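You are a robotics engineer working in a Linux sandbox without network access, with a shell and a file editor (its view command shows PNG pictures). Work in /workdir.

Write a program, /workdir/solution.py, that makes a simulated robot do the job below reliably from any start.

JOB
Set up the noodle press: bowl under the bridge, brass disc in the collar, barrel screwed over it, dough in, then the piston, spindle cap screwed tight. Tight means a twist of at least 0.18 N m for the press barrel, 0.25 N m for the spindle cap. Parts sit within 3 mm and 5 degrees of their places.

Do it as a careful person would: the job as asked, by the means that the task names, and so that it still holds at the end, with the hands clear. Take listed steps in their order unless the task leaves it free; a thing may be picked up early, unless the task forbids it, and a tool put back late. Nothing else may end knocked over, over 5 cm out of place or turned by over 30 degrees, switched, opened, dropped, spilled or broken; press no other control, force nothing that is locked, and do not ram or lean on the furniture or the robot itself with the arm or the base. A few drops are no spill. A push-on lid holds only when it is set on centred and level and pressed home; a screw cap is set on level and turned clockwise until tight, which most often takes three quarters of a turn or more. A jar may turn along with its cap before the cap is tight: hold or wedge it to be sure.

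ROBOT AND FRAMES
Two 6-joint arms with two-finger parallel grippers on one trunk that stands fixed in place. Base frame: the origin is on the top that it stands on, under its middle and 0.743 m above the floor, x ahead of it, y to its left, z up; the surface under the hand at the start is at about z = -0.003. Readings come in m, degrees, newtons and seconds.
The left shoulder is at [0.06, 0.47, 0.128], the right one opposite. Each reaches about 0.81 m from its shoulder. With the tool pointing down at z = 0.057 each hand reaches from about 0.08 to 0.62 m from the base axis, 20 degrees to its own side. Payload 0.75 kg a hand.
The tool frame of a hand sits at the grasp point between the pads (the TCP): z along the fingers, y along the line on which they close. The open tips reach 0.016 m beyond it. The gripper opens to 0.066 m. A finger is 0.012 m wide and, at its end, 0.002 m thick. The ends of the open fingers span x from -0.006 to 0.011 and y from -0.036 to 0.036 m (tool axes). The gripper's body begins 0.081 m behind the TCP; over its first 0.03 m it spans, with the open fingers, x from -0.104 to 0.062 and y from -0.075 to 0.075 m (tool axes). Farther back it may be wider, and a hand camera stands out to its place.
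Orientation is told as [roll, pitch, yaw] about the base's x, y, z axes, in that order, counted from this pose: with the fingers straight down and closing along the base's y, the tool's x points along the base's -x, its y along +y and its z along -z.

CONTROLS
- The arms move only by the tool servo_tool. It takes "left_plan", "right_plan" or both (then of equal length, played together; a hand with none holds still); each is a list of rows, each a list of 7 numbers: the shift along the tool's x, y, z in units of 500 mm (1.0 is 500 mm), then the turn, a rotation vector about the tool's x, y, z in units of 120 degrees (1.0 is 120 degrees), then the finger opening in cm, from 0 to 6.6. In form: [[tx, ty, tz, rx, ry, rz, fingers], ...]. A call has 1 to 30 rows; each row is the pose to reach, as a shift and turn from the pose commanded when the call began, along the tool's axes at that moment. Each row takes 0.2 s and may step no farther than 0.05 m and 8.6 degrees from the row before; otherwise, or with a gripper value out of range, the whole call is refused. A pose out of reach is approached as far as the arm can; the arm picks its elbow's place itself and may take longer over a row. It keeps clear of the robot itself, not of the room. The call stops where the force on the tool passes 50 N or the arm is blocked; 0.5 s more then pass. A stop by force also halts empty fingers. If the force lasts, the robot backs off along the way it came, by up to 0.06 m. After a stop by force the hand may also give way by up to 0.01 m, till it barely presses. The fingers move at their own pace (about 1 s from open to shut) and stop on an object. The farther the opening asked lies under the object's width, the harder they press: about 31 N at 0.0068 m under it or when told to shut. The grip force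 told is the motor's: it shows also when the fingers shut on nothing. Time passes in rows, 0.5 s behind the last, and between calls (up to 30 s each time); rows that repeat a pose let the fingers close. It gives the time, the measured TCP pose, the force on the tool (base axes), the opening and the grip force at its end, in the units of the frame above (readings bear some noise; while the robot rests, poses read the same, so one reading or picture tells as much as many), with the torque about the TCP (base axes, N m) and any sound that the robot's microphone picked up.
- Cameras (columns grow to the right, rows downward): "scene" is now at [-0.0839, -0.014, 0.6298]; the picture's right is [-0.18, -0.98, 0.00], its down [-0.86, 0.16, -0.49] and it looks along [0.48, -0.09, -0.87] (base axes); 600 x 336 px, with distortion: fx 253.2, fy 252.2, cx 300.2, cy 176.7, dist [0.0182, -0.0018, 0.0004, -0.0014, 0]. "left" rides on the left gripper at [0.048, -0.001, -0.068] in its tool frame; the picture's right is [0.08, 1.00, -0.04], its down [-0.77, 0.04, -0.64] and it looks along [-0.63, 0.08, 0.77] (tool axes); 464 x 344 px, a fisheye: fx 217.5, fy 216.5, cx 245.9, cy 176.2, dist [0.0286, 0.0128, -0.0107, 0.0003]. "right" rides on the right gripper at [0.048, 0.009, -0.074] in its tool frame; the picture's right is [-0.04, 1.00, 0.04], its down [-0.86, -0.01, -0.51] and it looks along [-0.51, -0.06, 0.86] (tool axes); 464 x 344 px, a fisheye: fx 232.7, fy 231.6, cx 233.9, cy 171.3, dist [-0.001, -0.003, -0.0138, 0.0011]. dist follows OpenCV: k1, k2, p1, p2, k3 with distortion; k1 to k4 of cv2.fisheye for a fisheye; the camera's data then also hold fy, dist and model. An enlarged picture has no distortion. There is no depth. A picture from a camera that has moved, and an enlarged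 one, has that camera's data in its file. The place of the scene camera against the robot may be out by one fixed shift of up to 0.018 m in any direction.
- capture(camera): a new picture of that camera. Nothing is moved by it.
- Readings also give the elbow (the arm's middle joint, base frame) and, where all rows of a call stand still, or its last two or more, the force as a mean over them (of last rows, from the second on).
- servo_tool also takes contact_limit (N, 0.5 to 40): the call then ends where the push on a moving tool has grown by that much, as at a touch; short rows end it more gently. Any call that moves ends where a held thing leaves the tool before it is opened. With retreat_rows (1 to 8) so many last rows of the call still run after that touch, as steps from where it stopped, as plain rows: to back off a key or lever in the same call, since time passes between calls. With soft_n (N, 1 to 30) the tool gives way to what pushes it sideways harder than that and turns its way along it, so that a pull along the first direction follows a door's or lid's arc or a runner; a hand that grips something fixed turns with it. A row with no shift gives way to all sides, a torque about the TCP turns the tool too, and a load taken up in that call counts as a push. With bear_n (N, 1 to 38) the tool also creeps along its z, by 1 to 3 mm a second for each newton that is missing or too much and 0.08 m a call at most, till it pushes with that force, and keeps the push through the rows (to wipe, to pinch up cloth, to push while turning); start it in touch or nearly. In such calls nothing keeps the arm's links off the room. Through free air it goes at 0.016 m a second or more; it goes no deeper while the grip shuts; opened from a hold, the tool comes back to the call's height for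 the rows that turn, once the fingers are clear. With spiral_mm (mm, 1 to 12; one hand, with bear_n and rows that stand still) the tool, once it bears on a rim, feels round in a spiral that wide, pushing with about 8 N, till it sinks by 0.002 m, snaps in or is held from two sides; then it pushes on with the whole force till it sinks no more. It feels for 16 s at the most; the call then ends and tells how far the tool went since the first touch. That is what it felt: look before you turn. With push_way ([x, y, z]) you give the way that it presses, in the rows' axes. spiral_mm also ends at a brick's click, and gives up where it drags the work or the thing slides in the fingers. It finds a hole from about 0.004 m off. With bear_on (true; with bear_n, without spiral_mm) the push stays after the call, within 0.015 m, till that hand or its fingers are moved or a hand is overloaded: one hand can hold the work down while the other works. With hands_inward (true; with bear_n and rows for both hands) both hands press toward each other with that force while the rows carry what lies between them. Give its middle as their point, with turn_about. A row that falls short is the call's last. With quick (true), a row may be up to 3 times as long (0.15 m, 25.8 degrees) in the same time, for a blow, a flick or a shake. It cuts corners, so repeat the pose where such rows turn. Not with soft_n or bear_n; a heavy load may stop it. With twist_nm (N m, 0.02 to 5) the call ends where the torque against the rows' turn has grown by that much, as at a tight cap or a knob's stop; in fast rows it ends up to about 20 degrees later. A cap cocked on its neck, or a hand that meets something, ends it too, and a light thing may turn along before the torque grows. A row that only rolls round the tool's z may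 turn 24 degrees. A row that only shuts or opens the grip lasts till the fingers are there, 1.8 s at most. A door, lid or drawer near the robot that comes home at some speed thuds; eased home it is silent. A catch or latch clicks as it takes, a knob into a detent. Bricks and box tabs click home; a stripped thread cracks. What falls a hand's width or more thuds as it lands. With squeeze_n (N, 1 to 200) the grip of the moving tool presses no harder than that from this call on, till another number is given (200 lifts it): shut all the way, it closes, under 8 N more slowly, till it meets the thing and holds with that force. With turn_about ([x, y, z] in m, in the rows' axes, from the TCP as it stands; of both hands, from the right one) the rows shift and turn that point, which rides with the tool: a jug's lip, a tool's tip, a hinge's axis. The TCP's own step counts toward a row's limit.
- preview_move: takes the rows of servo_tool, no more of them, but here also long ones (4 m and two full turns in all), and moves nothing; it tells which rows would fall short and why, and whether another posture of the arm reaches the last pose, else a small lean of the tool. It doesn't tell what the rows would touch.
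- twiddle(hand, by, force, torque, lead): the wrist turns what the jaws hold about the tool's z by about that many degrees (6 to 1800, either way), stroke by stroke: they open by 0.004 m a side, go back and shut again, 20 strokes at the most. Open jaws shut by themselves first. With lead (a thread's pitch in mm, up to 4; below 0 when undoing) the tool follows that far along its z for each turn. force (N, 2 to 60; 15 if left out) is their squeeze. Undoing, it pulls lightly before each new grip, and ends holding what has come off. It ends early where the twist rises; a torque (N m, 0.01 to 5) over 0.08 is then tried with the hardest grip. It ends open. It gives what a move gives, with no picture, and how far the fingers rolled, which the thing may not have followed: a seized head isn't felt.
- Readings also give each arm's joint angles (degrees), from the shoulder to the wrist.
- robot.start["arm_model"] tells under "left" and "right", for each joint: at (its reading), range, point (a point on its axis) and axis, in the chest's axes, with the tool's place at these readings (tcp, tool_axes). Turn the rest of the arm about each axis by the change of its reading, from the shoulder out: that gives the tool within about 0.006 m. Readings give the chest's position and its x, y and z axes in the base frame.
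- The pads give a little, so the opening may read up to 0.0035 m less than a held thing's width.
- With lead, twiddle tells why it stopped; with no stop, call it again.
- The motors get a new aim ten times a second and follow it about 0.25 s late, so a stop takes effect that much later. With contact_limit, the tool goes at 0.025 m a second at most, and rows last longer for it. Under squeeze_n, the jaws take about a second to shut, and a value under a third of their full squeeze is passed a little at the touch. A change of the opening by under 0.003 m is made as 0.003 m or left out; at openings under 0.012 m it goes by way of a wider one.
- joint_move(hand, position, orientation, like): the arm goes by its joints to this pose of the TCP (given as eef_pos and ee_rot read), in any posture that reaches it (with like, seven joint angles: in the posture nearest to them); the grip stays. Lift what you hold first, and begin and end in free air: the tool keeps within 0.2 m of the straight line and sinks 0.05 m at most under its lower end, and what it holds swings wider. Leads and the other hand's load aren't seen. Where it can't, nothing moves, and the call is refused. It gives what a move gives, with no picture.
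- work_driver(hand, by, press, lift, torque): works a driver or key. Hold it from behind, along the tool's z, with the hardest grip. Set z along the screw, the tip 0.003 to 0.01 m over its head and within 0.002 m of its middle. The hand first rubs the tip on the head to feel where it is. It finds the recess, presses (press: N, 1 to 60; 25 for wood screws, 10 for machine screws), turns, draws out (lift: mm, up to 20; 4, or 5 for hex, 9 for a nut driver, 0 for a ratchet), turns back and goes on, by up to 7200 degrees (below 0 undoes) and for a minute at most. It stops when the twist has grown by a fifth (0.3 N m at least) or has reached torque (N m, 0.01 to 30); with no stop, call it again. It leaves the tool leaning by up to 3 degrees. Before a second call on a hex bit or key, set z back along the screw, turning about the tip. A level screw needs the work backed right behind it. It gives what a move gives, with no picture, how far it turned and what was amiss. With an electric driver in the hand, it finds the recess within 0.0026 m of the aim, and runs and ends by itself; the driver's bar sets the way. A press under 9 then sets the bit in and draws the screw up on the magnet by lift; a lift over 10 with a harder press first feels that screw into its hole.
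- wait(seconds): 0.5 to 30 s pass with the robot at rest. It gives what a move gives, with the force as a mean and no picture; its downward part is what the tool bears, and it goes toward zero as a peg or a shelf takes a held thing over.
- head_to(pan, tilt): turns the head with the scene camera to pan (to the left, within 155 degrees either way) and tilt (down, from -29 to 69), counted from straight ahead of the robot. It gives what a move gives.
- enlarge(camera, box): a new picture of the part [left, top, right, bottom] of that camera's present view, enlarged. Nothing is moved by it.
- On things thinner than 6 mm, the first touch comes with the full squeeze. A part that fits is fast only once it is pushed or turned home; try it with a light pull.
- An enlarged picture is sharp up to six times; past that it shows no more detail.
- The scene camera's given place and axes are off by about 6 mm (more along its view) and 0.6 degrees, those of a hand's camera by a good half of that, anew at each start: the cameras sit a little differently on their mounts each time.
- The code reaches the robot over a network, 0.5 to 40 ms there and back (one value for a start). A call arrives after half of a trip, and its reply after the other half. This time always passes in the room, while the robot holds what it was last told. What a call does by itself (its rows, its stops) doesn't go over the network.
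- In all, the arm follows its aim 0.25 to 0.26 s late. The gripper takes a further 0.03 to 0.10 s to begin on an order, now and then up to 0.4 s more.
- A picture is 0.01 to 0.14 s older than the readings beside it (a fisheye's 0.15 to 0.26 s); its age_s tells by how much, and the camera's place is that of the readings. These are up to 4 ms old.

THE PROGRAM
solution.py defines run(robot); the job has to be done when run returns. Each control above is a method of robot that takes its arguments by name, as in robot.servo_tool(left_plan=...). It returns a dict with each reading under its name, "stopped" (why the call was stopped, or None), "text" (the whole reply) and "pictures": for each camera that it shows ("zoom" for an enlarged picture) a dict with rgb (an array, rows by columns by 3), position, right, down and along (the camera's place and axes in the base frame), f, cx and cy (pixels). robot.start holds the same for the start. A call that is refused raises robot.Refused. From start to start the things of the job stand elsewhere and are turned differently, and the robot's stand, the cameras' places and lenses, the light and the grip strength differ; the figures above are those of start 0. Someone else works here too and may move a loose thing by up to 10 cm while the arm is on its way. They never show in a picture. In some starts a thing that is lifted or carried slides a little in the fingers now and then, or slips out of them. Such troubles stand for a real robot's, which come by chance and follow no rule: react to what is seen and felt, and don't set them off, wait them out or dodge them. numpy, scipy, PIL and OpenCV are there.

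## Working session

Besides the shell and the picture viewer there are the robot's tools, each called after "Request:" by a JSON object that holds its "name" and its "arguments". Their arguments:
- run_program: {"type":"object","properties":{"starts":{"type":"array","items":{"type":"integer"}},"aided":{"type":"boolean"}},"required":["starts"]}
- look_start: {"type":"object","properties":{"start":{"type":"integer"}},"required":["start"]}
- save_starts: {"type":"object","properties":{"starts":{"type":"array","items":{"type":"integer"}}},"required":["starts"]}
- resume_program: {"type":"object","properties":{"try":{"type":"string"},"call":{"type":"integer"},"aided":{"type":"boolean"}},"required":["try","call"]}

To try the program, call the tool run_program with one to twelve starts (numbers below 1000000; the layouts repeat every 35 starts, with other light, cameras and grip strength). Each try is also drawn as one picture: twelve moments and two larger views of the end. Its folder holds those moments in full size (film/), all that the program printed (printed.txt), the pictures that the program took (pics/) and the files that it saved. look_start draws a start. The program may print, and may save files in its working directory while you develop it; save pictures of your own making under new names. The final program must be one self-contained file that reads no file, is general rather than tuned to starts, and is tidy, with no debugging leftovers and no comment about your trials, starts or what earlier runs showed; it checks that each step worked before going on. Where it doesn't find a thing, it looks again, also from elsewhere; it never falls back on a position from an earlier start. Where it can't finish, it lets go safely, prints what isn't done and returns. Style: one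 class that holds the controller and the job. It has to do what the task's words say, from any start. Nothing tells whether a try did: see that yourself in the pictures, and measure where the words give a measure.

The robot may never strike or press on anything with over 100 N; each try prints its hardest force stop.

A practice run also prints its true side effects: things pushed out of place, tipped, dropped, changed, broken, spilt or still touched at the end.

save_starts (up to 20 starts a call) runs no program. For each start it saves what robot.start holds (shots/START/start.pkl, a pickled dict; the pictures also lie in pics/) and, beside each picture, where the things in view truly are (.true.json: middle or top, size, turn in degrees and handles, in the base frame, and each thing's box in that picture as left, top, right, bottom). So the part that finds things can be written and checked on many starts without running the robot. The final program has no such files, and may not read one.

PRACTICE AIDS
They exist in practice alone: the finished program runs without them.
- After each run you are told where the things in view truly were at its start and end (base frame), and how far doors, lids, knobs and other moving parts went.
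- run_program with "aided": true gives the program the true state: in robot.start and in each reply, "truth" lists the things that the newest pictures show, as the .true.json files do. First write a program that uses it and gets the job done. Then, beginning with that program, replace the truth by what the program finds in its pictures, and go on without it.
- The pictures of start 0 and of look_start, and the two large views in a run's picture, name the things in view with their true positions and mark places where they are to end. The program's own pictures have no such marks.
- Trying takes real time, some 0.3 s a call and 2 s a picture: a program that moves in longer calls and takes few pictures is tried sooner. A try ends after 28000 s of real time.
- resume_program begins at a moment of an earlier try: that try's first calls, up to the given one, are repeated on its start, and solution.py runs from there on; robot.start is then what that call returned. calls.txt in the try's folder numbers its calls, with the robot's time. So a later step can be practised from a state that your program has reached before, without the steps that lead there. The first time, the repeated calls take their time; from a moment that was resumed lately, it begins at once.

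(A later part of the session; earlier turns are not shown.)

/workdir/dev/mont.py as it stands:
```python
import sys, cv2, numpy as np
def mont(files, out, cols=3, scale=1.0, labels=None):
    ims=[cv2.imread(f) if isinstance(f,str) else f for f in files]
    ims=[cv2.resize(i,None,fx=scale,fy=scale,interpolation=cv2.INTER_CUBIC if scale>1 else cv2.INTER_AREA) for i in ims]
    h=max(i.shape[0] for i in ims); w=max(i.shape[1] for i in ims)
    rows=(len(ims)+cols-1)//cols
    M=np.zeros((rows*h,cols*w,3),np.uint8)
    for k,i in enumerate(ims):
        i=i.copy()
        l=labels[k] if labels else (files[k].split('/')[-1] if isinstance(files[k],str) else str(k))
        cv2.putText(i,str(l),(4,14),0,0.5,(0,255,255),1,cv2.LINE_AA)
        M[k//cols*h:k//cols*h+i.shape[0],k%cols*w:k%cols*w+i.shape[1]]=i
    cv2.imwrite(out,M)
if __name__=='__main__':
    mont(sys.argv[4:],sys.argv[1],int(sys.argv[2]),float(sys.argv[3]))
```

View /workdir/view/a.png

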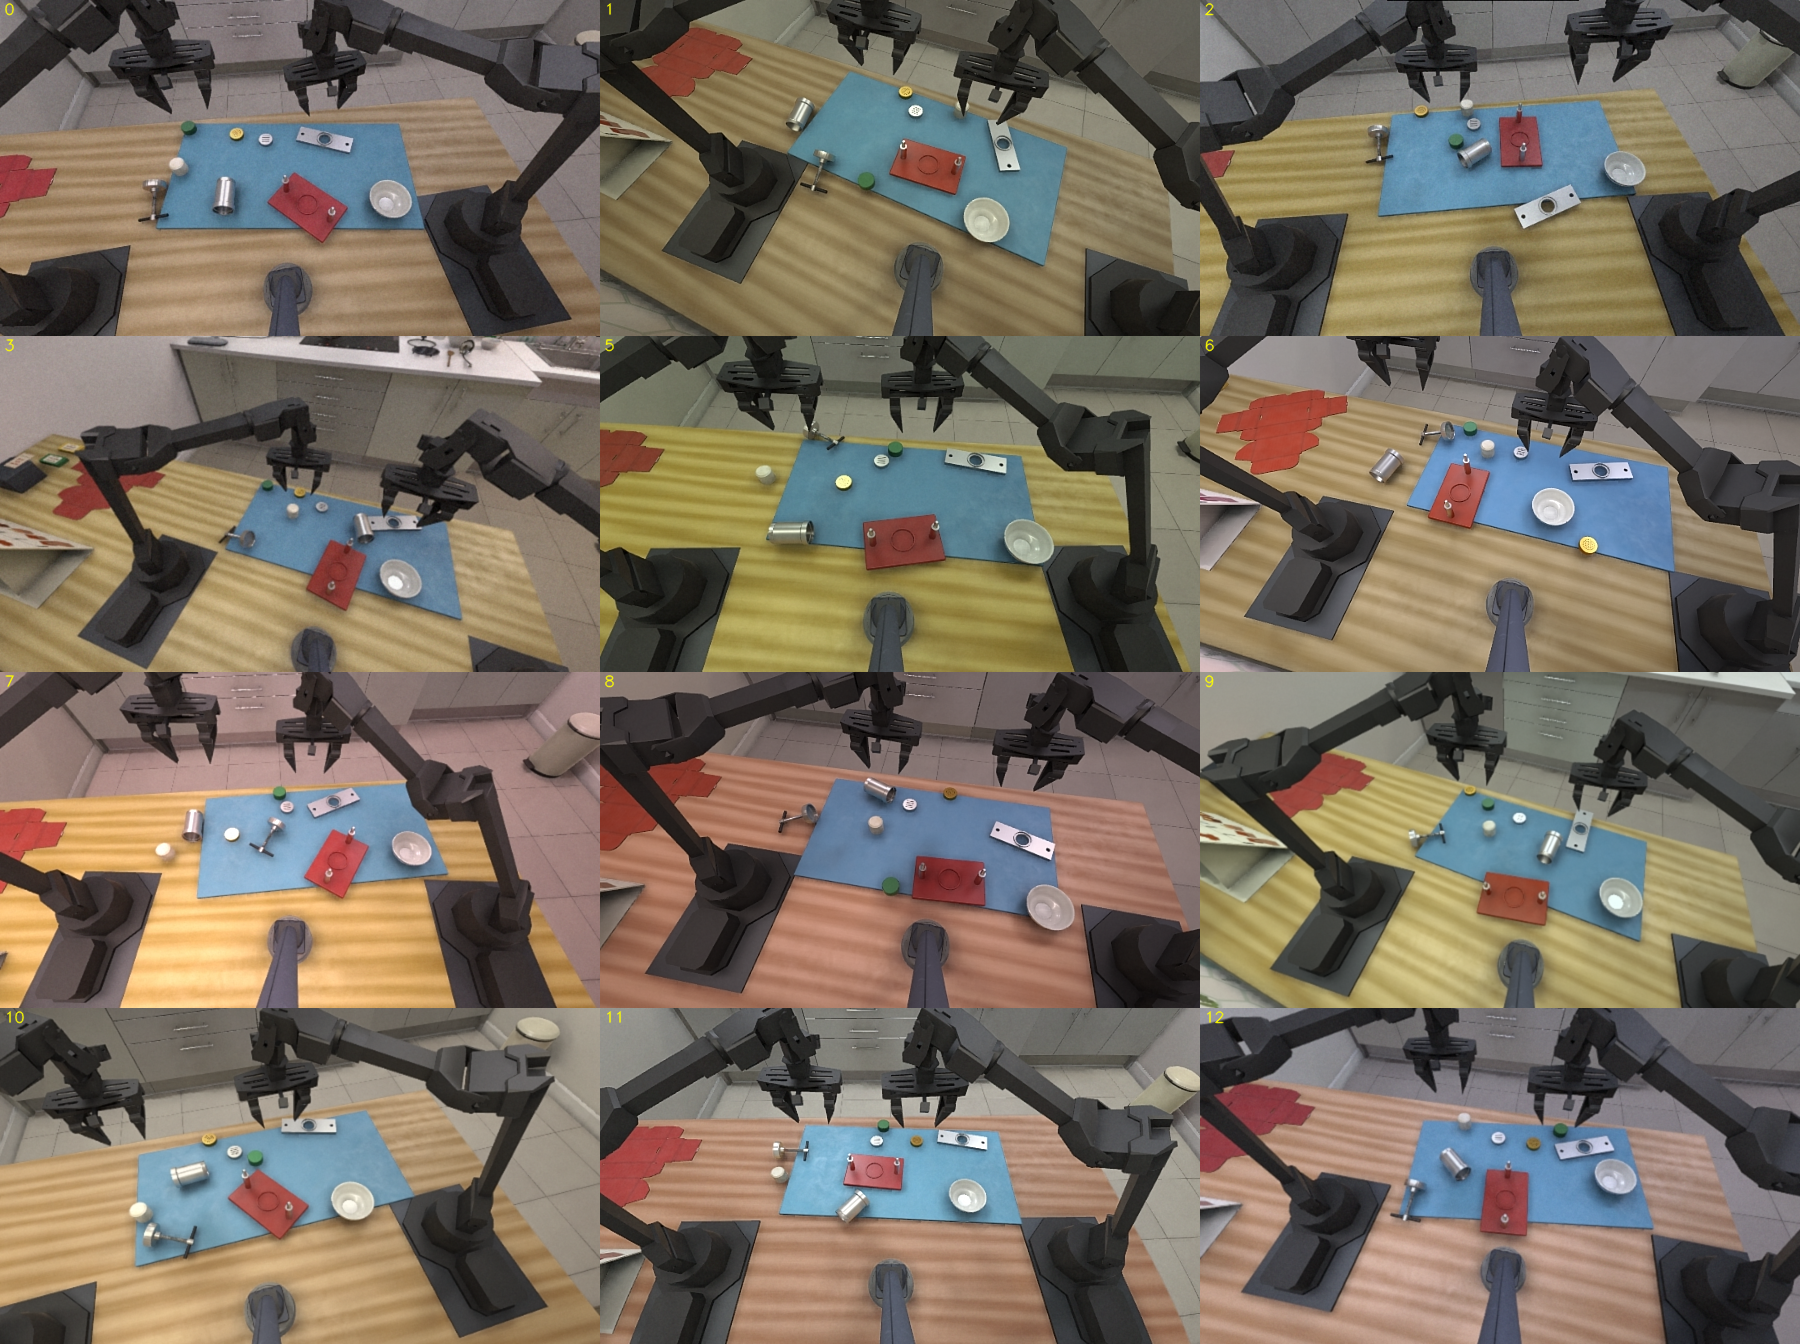

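View /workdir/view/b.png

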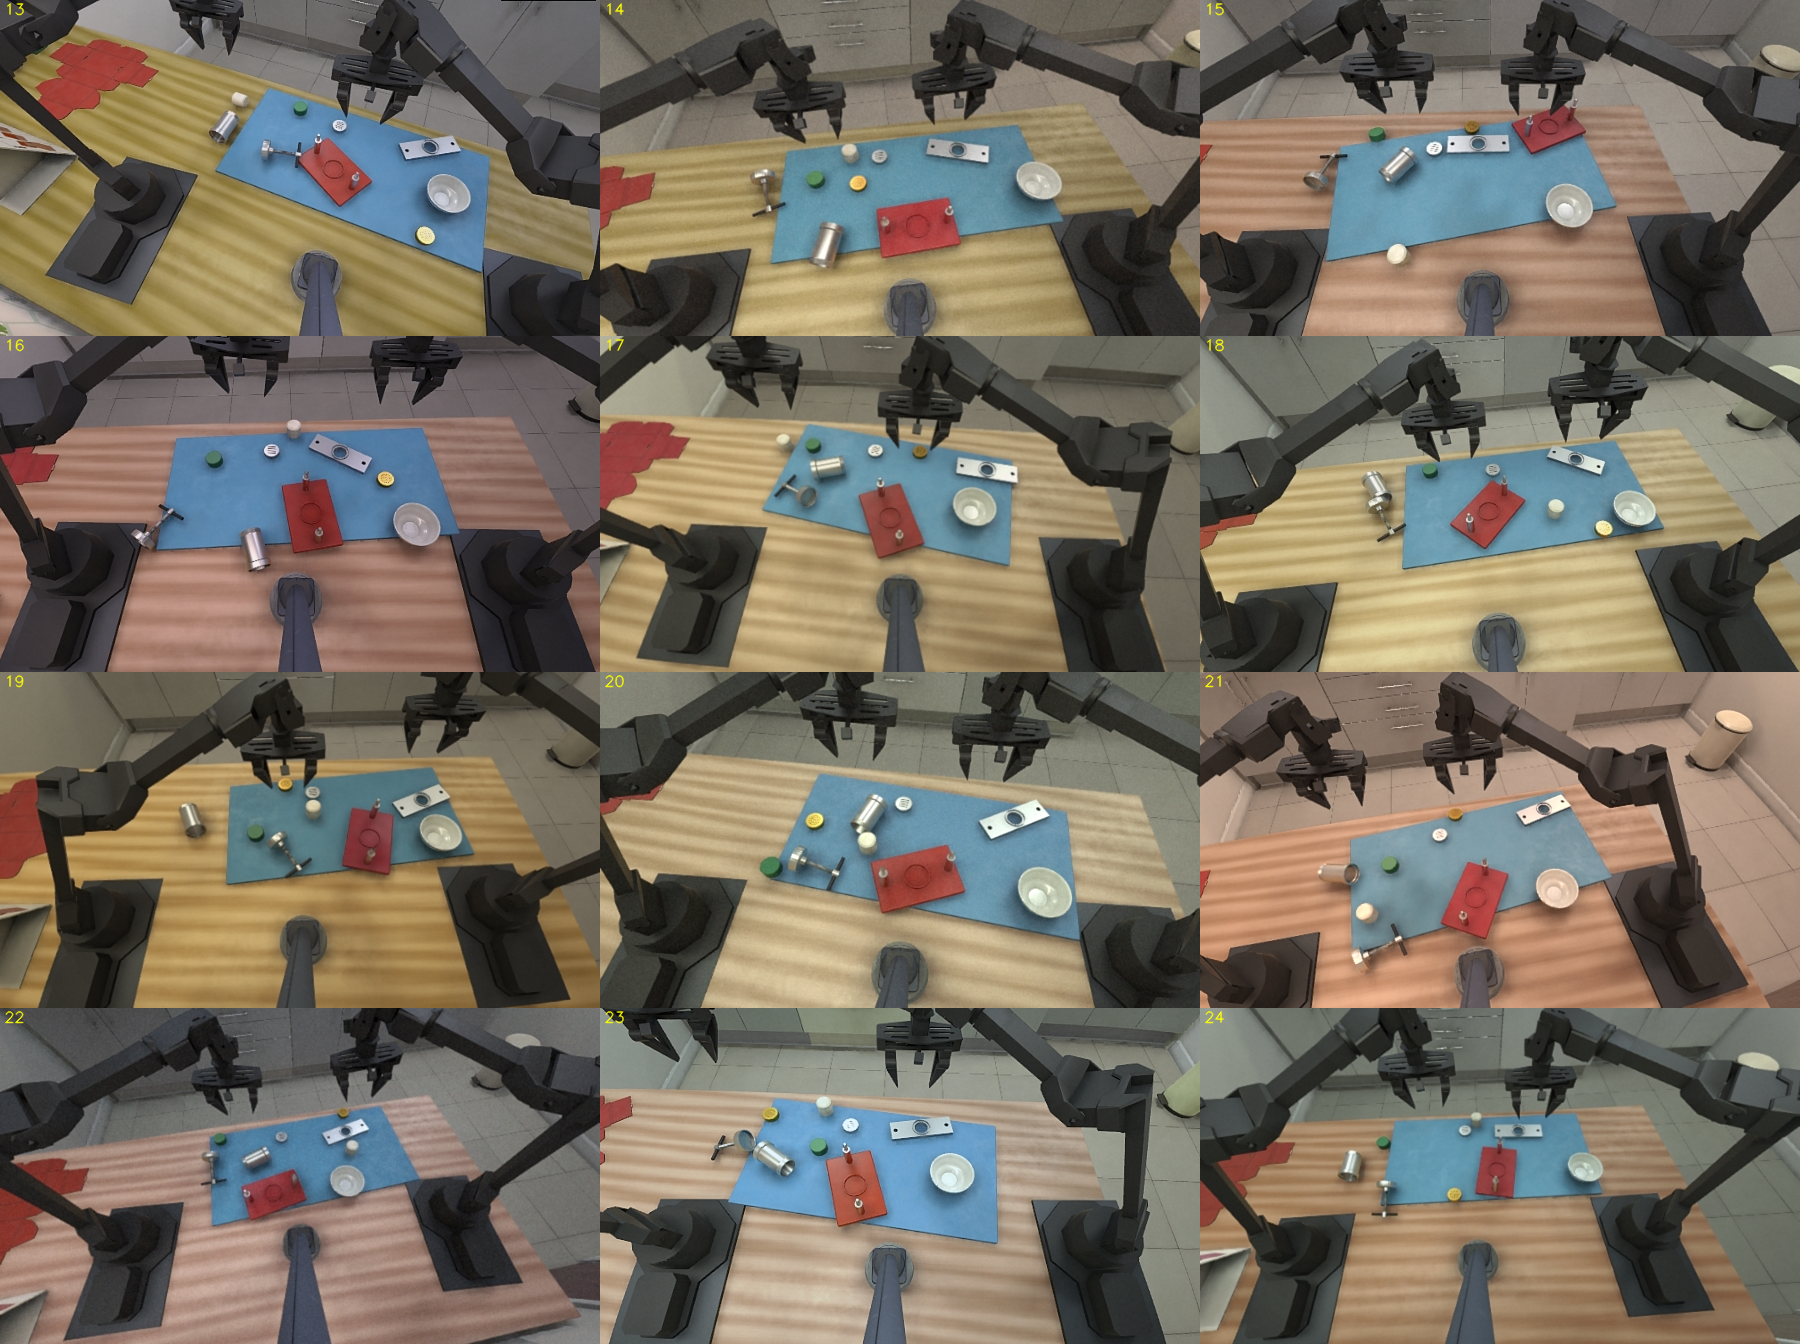

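View /workdir/view/c.png

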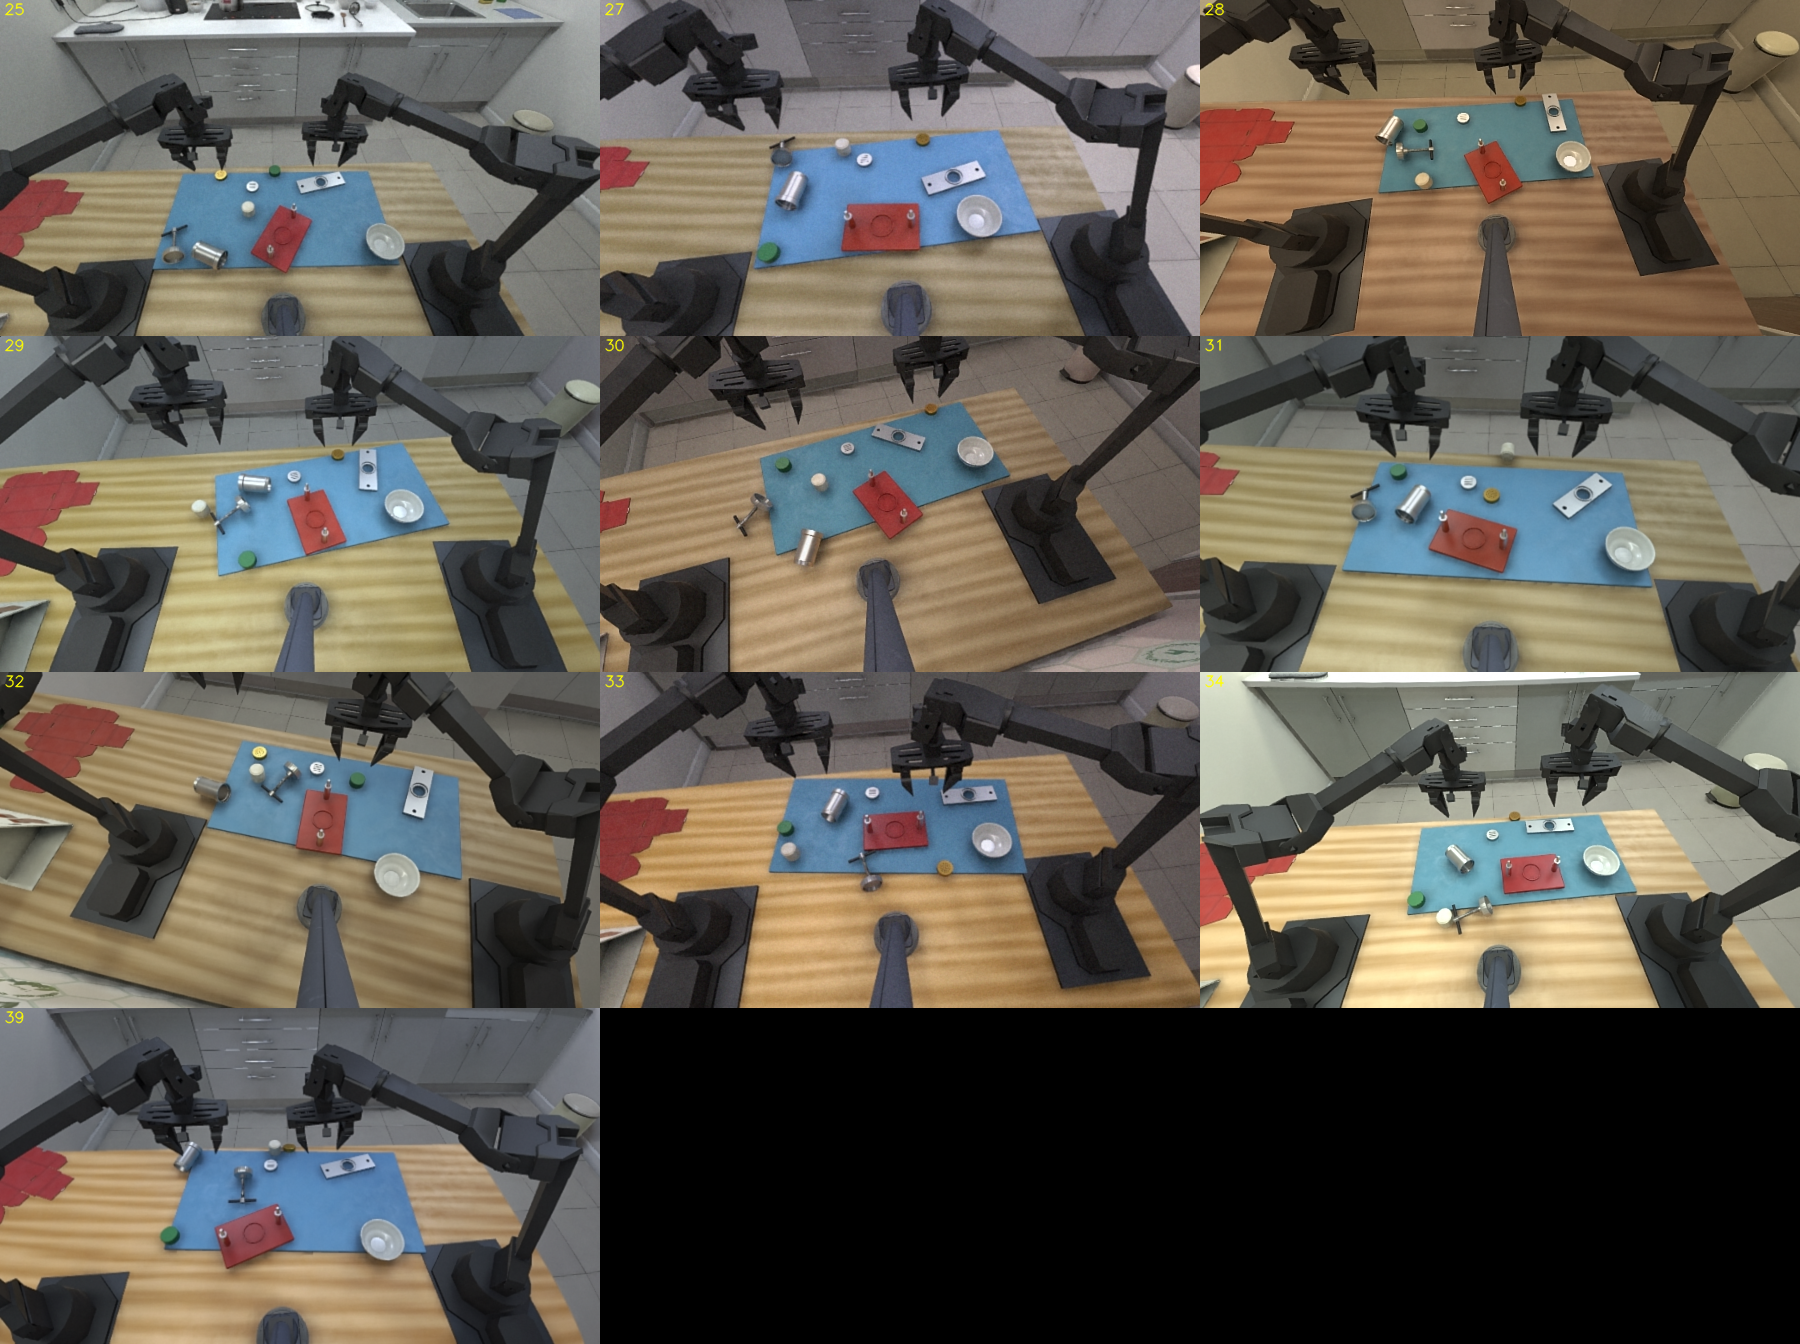

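```bash
cd /workdir; cat > solution.py <<'E'
import pickle, numpy as np, time
def run(robot):
    print(robot.start['truth'])
    out={}
    print([a for a in dir(robot) if not a.startswith('_')])
    T=robot.start['truth']
    things=T['things'] if isinstance(T,dict) and 'things' in T else T
    for t in things:
        if t['name']=='blue board' or 'size' not in t: continue
        p=robot.start['pictures']['scene']
        d=np.array(t['centre'])-p['position']
        z=d@p['along']; u=p['cx']+p['f']*(d@p['right'])/z; v=p['cy']+p['f']*(d@p['down'])/z
        h=max(t['size'])*0.7*p['f']/z
        t0=time.time()
        r=robot.enlarge(camera='scene',box=[int(u-h),int(v-h),int(u+h),int(v+h)])
        print(t['name'],time.time()-t0,h,r['text'],{k:(v if k!='rgb' else v.shape) for k,v in r['pictures']['zoom'].items()})
    r=robot.capture(camera='left'); print(r['text'], r.keys())
E
```

```text
(no output)
```

Request:
{"name": "run_program", "arguments": {"starts": [0], "aided": true}}

```text
start 0: the program ran to its end; ended at 0 s after 10 calls; force stops 0; side effects: none; picture: runs/004_start0/film.png
truly, at the start (base frame, m): noodle press stand middle [0.188, -0.08, 0.051], turned 43.0 degrees; blue-rimmed bowl middle [0.157, -0.283, 0.028], turned 125.0 degrees; press bridge middle [0.39, -0.171, 0.015], turned 63.0 degrees; brass noodle disc middle [0.457, 0.087, 0.014], turned -85.0 degrees; rice dough roll middle [0.359, 0.248, 0.027], turned 150.0 degrees; green piston middle [0.505, 0.23, 0.018], turned 15.0 degrees; press barrel middle [0.245, 0.125, 0.032], turned 83.0 degrees; spindle cap middle [0.27, 0.309, 0.017], turned -94.0 degrees; blue board middle [0.308, -0.058, 0.002], turned 80.0 degrees; slotted steel disc middle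 [0.419, 0.003, 0.014], turned 80.0 degrees
truly, at the end (base frame, m): noodle press stand middle [0.188, -0.08, 0.051], turned 43.0 degrees; blue-rimmed bowl middle [0.157, -0.283, 0.028], turned 125.0 degrees; press bridge middle [0.39, -0.171, 0.015], turned 63.0 degrees; brass noodle disc middle [0.457, 0.087, 0.014], turned -85.0 degrees; rice dough roll middle [0.359, 0.248, 0.027], turned 150.0 degrees; green piston middle [0.505, 0.23, 0.018], turned 15.0 degrees; press barrel middle [0.245, 0.125, 0.032], turned 83.0 degrees; spindle cap middle [0.27, 0.309, 0.017], turned -94.0 degrees; blue board middle [0.308, -0.058, 0.002], turned 80.0 degrees; slotted steel disc middle [0.419, 0.003, 0.014], turned 80.0 degrees
y of its own {'position': array([-0.0839, -0.0141,  0.6298]), 'right': array([-0.1814, -0.9834,  0.    ]), 'down': array([-0.8581,  0.1583, -0.4884]), 'along': array([ 0.4803, -0.0886, -0.8726]), 'f': 1116.9, 'cx': 203.8, 'cy': 356.9, 'age_s': 0.095, 'rgb': (332, 600, 3)}
brass noodle disc 0.301959753036499 9.444612869872229 15.05 times; it has an f, cx and cy of its own {'position': array([-0.0839, -0.0141,  0.6298]), 'right': array([-0.1814, -0.9834,  0.    ]), 'down': array([-0.8581,  0.1583, -0.4884]), 'along': array([ 0.4803, -0.0886, -0.8726]), 'f': 3810.6, 'cx': 1255.4, 'cy': 892.9, 'age_s': 0.125, 'rgb': (332, 600, 3)}
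rice dough roll 0.2754504680633545 10.156469965460671 15.05 times; it has an f, cx and cy of its own {'position': array([-0.0839, -0.0141,  0.6298]), 'right': array([-0.1814, -0.9834,  0.    ]), 'down': array([-0.8581,  0.1582, -0.4884]), 'along': array([ 0.4803, -0.0886, -0.8726]), 'f': 3810.6, 'cx': 2098.0, 'cy': 409.7, 'age_s': 0.111, 'rgb': (332, 600, 3)}
green piston 0.28434133529663086 9.362885976707116 15.05 times; it has an f, cx and cy of its own {'position': array([-0.0839, -0.0141,  0.6298]), 'right': array([-0.1813, -0.9834,  0.    ]), 'down': array([-0.8581,  0.1582, -0.4884]), 'along': array([ 0.4803, -0.0886, -0.8726]), 'f': 3810.6, 'cx': 1955.6, 'cy': 981.0, 'age_s': 0.118, 'rgb': (332, 600, 3)}
press barrel 0.28731489181518555 22.311658053237338 7.36 times; it has an f, cx and cy of its own {'position': array([-0.0839, -0.0141,  0.6298]), 'right': array([-0.1813, -0.9834,  0.    ]), 'down': array([-0.8581,  0.1582, -0.4884]), 'along': array([ 0.4803, -0.0886, -0.8726]), 'f': 1862.3, 'cx': 851.1, 'cy': 79.1, 'age_s': 0.115, 'rgb': (332, 600, 3)}
spindle cap 0.28670334815979004 26.478877864429695 6.28 times; it has an f, cx and cy of its own {'position': array([-0.0839, -0.0141,  0.6298]), 'right': array([-0.1814, -0.9834,  0.    ]), 'down': array([-0.8581,  0.1583, -0.4884]), 'along': array([ 0.4803, -0.0886, -0.8726]), 'f': 1590.3, 'cx': 1194.7, 'cy': 60.6, 'age_s': 0.111, 'rgb': (332, 600, 3)}
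slotted steel disc 0.2811744213104248 9.575832114981301 15.05 times; it has an f, cx and cy of its own {'position': array([-0.0839, -0.0141,  0.6298]), 'right': array([-0.1814, -0.9834,  0.    ]), 'down': array([-0.8581,  0.1583, -0.4884]), 'along': array([ 0.4803, -0.0886, -0.8726]), 'f': 3810.6, 'cx': 836.1, 'cy': 802.9, 'age_s': 0.108, 'rgb': (332, 600, 3)}
taken dict_keys(['stopped', 'text', 'taken', 'truth', 'pictures'])
```

```bash
cd /workdir; ls runs/004_start0 runs/004_start0/*; head -c 1500 runs/004_start0/printed.txt; python3 dev/mont.py view/a.png 3 1 runs/004_start0/pics/*zoom*.png
```

```text
runs/004_start0/calls.txt
runs/004_start0/film.png
runs/004_start0/printed.txt
runs/004_start0/solution.py

runs/004_start0:
calls.txt
film
film.png
pics
printed.txt
solution.py

runs/004_start0/film:
00_0s.png
01_0s.png
02_0s.png
03_0s.png
04_0s.png
05_0s.png
06_0s.png
07_0s.png
08_0s.png
09_0s.png
10_0s.png
11_0s.png

runs/004_start0/pics:
000_left.json
000_left.png
000_right.json
000_right.png
000_scene.json
000_scene.png
001_zoom.json
001_zoom.png
002_zoom.json
002_zoom.png
003_zoom.json
003_zoom.png
004_zoom.json
004_zoom.png
005_zoom.json
005_zoom.png
006_zoom.json
006_zoom.png
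007_zoom.json
007_zoom.png
008_zoom.json
008_zoom.png
009_zoom.json
009_zoom.png
010_left.json
010_left.png
[{'name': 'noodle press stand', 'centre': [0.188, -0.08, 0.051], 'size': [0.177, 0.115, 0.088], 'yaw': 43.0, 'tilt': 0, 'foot_top_z': [0.007, 0.094]}, {'name': 'blue-rimmed bowl', 'centre': [0.157, -0.283, 0.028], 'size': [0.102, 0.1, 0.042], 'yaw': 125.0, 'tilt': 0, 'foot_top_z': [0.007, 0.049]}, {'name': 'press bridge', 'centre': [0.39, -0.171, 0.015], 'size': [0.164, 0.054, 0.017], 'yaw': 63.0, 'tilt': 0, 'foot_top_z': [0.007, 0.024]}, {'name': 'brass noodle disc', 'centre': [0.457, 0.087, 0.014], 'size': [0.042, 0.042, 0.014], 'yaw': -85.0, 'tilt': 0, 'foot_top_z': [0.007, 0.021]}, {'name': 'rice dough roll', 'centre': [0.359, 0.248, 0.027], 'size': [0.039, 0.039, 0.041], 'yaw': 150.0, 'tilt': 0, 'foot_top_z': [0.007, 0.048]}, {'name': 'green piston', 'centre': [0.505, 0.23, 0.018], 'size': [0.042, 0.042, 0.022], 'yaw': 15.0, 'tilt': 0, 'foot_top_z': [0.007, 0.029]}, {'name': 'press barrel', 'centre': [0.245, 0.125, 0.032], 'size': [0.055, 0.054, 0.084], 'yaw': 83.0, 'tilt': 93, 'foot_top_z': [0.004, 0.061]}, {'name': 'spindle cap', 'centre': [0.27, 0.309, 0.017], 'size': [0.078, 0.055, 0.101], 'yaw': -94.0, 'tilt': 101, 'foot_top_z': [-0.027, 0.061]}, {'name': 'blue board', 'centre': [0.308, -0.058, 0.002], 'size': [0.672, 0.346, 0.01], 'yaw': 80.0, 'tilt': 0, 'foot_top_z': [-0.003, 0.007]}, {'name': 'slotted steel disc', 'centre': [0.419, 0.003, 0.014], 'size': [0.042, 0.042, 0.014], 'yaw': 80.0, 'tilt': 0, 'foot_top_z': [0.007, 0.021]}]
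['Refused', 'start']
noodle pres
```

View /workdir/view/a.png

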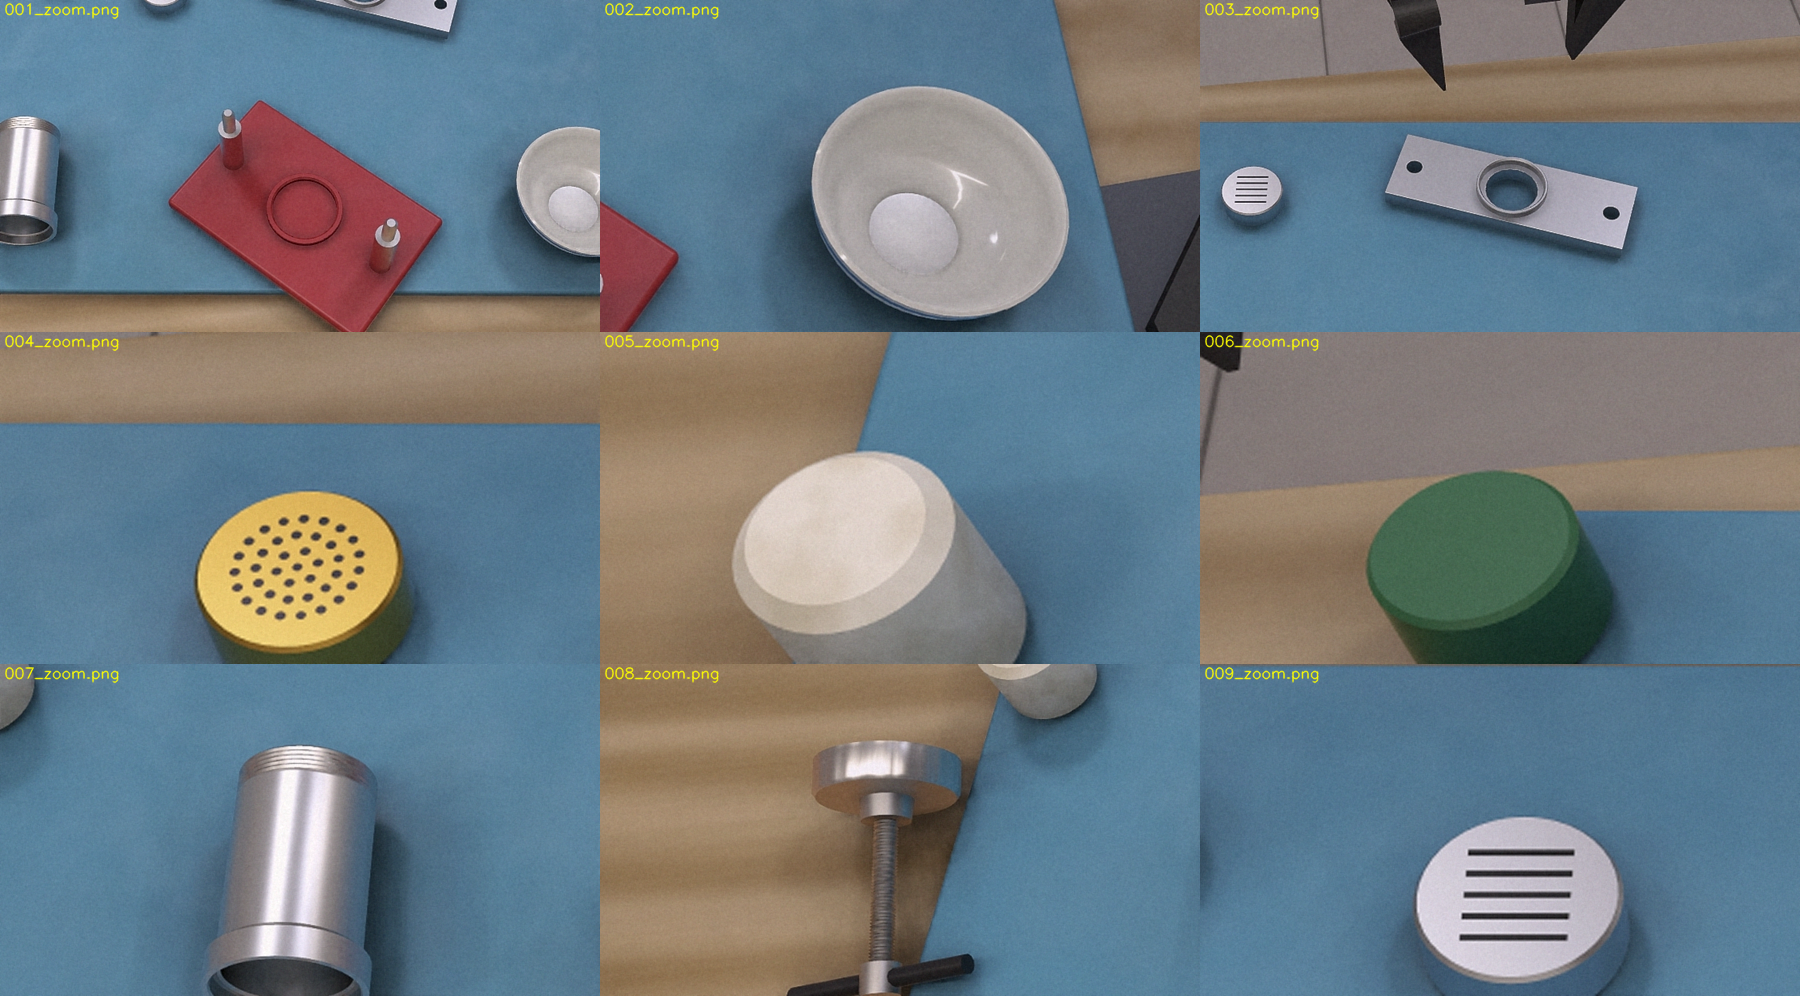

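View /workdir/runs/004_start0/film.png

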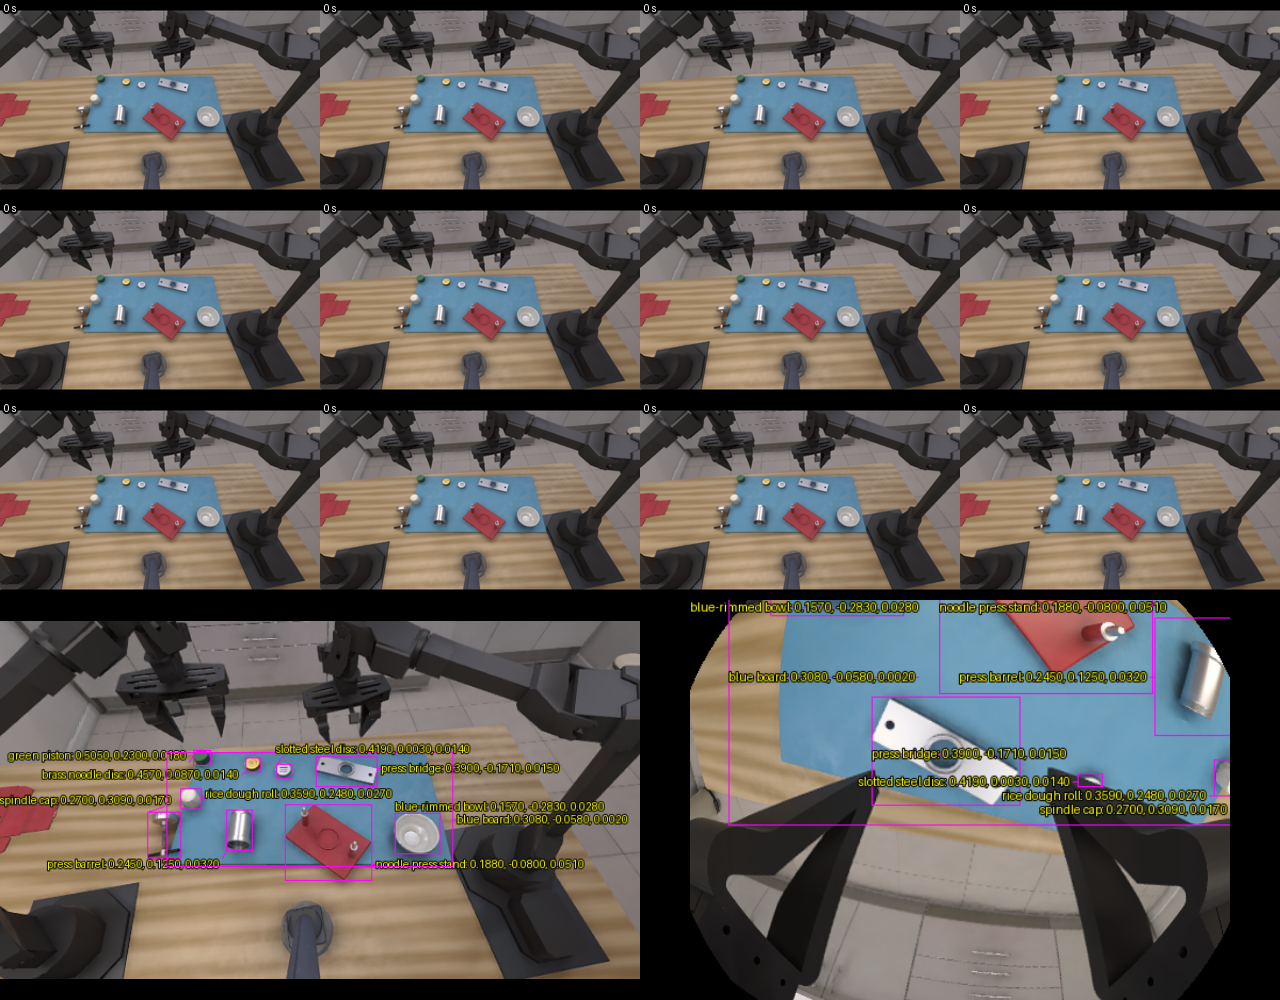

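```bash
cd /workdir; cat > dev/base.py <<'E'
import pickle, numpy as np, time, cv2
from scipy.spatial.transform import Rotation as Rot
np.set_printoptions(suppress=True, precision=4, linewidth=200)
DOWN=np.diag([-1.,1.,-1.])
def pose(R,p):
    T=np.eye(4); T[:3,:3]=R; T[:3,3]=p; return T
def rpy(r,p,y): return Rot.from_euler('xyz',[r,p,y],degrees=True).as_matrix()@DOWN
def read(r,h): return pose(rpy(*r[h+'_ee_rot']),r[h+'_eef_pos'])
def diff(A,B):
    return np.r_[(A[:3,3]-B[:3,3])*1000, np.degrees(Rot.from_matrix(A[:3,:3]@B[:3,:3].T).as_rotvec())].round(1)
class Dev:
    def __init__(s,robot):
        s.r=robot; s.last=robot.start
        s.cmd={h:read(s.last,h) for h in('left','right')}; s.w={'left':6.6,'right':6.6}; s.log=[]
    def go(s,h,T,w=None,step=0.04,ang=7,hold=0,say=True,**kw):
        if w is not None: s.w[h]=w
        while True:
            D=np.linalg.inv(s.cmd[h])@T
            rv=Rot.from_matrix(D[:3,:3]).as_rotvec(); t=D[:3,3]
            n=max(1,int(np.ceil(max(np.linalg.norm(t)/step,np.degrees(np.linalg.norm(rv))/ang))))
            m=min(n,30-hold)
            rows=[[*(t*k/n/0.5),*(np.degrees(rv)*k/n/120),s.w[h]] for k in range(1,m+1)]
            rows+=[rows[-1]]*hold
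            t0=time.time()
            r=s.r.servo_tool(**{h+'_plan':[[float(x) for x in q] for q in rows]},**kw); s.last=r
            s.cmd[h]=s.cmd[h]@pose(Rot.from_rotvec(rv*m/n).as_matrix(),t*m/n)
            if say: print(h,'t',r['time'],'err',diff(read(r,h),s.cmd[h]),'F',r[h+'_contact_force'],'q',r[h+'_joint angles'],'w',r[h+'_width'],r['stopped'],'%.1fs'%(time.time()-t0))
            if m==n or r['stopped']: return r
    def snap(s,cam,box=None,tag=''):
        r=s.r.capture(camera=cam) if box is None else s.r.enlarge(camera=cam,box=[int(b) for b in box])
        p=r['pictures'][cam if box is None else 'zoom']
        s.log.append(dict(cam=cam,tag=tag,pic=p,truth=r.get('truth'),state={k:v for k,v in s.last.items() if k not in('pictures','truth','text')},cmd={k:v.copy() for k,v in s.cmd.items()}))
        return p
    def save(s,name='log.pkl'): pickle.dump(s.log,open(name,'wb'))
E
cat dev/base.py > solution.py; cat >> solution.py <<'E'
def run(robot):
    d=Dev(robot)
    r=d.go('right',pose(rpy(0,0,0),[0.25,-0.08,0.18])); print(r['text'], r.keys(), r['pictures'].keys())
    r=robot.wait(seconds=1); print(diff(read(r,'right'),d.cmd['right']))
    r=robot.wait(seconds=3); print(diff(read(r,'right'),d.cmd['right']))
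    for ax in range(3):
        print('axis',ax)
        for k in [1]*6+[-1]*12+[1]*6:
            T=d.cmd['right'].copy(); T[ax,3]+=0.002*k
            d.go('right',T)
E
```

```text
(no output)
```

Request:
{"name": "run_program", "arguments": {"starts": [0], "aided": true}}

```text
start 0: the program ran to its end; ended at 59 s after 75 calls; force stops 0; side effects: none; picture: runs/005_start0/film.png
truly, at the start (base frame, m): noodle press stand middle [0.188, -0.08, 0.051], turned 43.0 degrees; blue-rimmed bowl middle [0.157, -0.283, 0.028], turned 125.0 degrees; press bridge middle [0.39, -0.171, 0.015], turned 63.0 degrees; brass noodle disc middle [0.457, 0.087, 0.014], turned -85.0 degrees; rice dough roll middle [0.359, 0.248, 0.027], turned 150.0 degrees; green piston middle [0.505, 0.23, 0.018], turned 15.0 degrees; press barrel middle [0.245, 0.125, 0.032], turned 83.0 degrees; spindle cap middle [0.27, 0.309, 0.017], turned -94.0 degrees; blue board middle [0.308, -0.058, 0.002], turned 80.0 degrees; slotted steel disc middle [0.419, 0.003, 0.014], turned 80.0 degrees
truly, at the end (base frame, m): noodle press stand middle [0.188, -0.08, 0.051], turned 43.0 degrees; blue-rimmed bowl middle [0.157, -0.283, 0.028], turned 125.0 degrees; press bridge middle [0.39, -0.171, 0.015], turned 63.0 degrees; brass noodle disc middle [0.457, 0.087, 0.014], turned -85.0 degrees; rice dough roll middle [0.359, 0.248, 0.027], turned 150.0 degrees; green piston middle [0.505, 0.23, 0.018], turned 15.0 degrees; press barrel middle [0.245, 0.125, 0.032], turned 83.0 degrees; spindle cap middle [0.27, 0.309, 0.017], turned -94.0 degrees; blue board middle [0.308, -0.058, 0.002], turned 80.0 degrees; slotted steel disc middle [0.419, 0.003, 0.014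], turned 80.0 degrees

right t 46.1 err [-0.6 -1.7 -1.5 -0.1 -0.3 -0. ] F [-4.0, -6.8, -3.2] q [64.1, 14.4, 0.0, 78.1, -0.2, 87.4, 64.0] w 0.0661 None 0.3s
right t 46.8 err [-0.6 -1.7  0.6 -0.1 -0.3 -0. ] F [-3.7, -7.2, -3.9] q [64.1, 14.4, 0.0, 78.1, -0.2, 87.4, 64.0] w 0.0661 None 0.3s
right t 47.6 err [-0.4 -1.2  2.6  0.1 -0.3  0. ] F [-1.3, -3.2, 1.2] q [64.1, 14.4, 0.0, 78.1, -0.2, 87.3, 64.0] w 0.0661 None 0.3s
right t 48.3 err [ 0.  -0.1  4.4  0.3 -0.4  0. ] F [-1.5, -1.8, 1.5] q [64.1, 14.5, 0.0, 78.1, -0.2, 87.0, 64.0] w 0.0661 None 0.5s
right t 49.0 err [ 0.6  0.3  4.2  0.4 -0.5  0. ] F [0.7, 1.5, 2.8] q [64.1, 14.5, 0.0, 78.5, -0.2, 86.5, 64.0] w 0.0661 None 0.3s
right t 49.8 err [ 0.6  0.4  5.   0.5 -0.6  0. ] F [0.7, 1.3, 2.8] q [64.1, 14.5, 0.0, 78.7, -0.2, 86.1, 64.0] w 0.0661 None 0.3s
right t 50.5 err [ 0.5  0.3  5.1  0.5 -0.5  0. ] F [1.4, 2.0, 3.6] q [64.1, 14.5, 0.0, 79.1, -0.2, 85.8, 64.0] w 0.0661 None 0.3s
right t 51.2 err [ 0.7  0.8  6.2  0.6 -0.6  0. ] F [1.0, 0.8, 3.4] q [64.1, 14.5, 0.0, 79.3, -0.2, 85.5, 64.0] w 0.0661 None 0.3s
right t 52.0 err [ 0.4  0.4  6.1  0.5 -0.6  0. ] F [0.4, 1.3, 3.8] q [64.1, 14.5, 0.0, 79.7, -0.2, 85.1, 64.0] w 0.0661 None 0.3s
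right t 52.7 err [ 0.5  0.6  6.5  0.6 -0.6  0. ] F [1.3, 0.6, 3.8] q [64.1, 14.5, 0.0, 79.9, -0.2, 84.8, 64.0] w 0.0661 None 0.3s
right t 53.5 err [ 0.8  1.   6.4  0.5 -0.6  0.1] F [0.9, 0.6, 3.3] q [64.1, 14.6, 0.0, 80.2, -0.2, 84.5, 64.0] w 0.0661 None 0.5s
right t 54.3 err [ 0.6  0.9  6.9  0.6 -0.6  0.1] F [-0.1, 1.4, 3.2] q [64.1, 14.6, 0.0, 80.5, -0.2, 84.1, 64.0] w 0.0661 None 0.3s
right t 55.0 err [ 0.3  0.2  5.3  0.5 -0.6  0.1] F [1.3, 2.1, 3.3] q [64.1, 14.6, 0.0, 81.2, -0.2, 83.5, 64.0] w 0.0661 None 0.3s
right t 55.7 err [ 0.2 -0.   3.2  0.4 -0.5  0.1] F [-0.9, -4.6, -0.4] q [64.1, 14.6, 0.0, 81.2, -0.2, 83.6, 64.0] w 0.0661 None 0.3s
right t 56.5 err [ 0.  -1.   1.1  0.1 -0.4  0.1] F [-3.2, -5.6, -2.8] q [64.1, 14.6, 0.0, 81.2, -0.2, 83.9, 64.0] w 0.0661 None 0.3s
right t 57.2 err [-0.7 -2.  -0.7 -0.2 -0.2  0.1] F [-3.1, -5.1, -3.1] q [64.1, 14.6, 0.0, 81.2, -0.2, 84.3, 64.0] w 0.0661 None 0.3s
right t 57.9 err [-0.6 -2.1 -2.  -0.2 -0.2  0.1] F [-2.9, -6.3, -3.6] q [64.1, 14.6, 0.0, 81.0, -0.2, 84.5, 64.0] w 0.0661 None 0.3s
right t 58.6 err [-0.9 -2.4 -2.5 -0.3 -0.2  0.1] F [-2.7, -5.8, -3.2] q [64.1, 14.6, 0.0, 80.7, -0.2, 84.9, 64.0] w 0.0661 None 0.5s
right t 59.4 err [-0.4 -1.3 -1.1 -0.1 -0.3 -0. ] F [-2.9, -6.6, -3.5] q [64.1, 14.6, 0.0, 80.1, -0.2, 85.3, 64.0] w 0.0661 None 0.3s
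```

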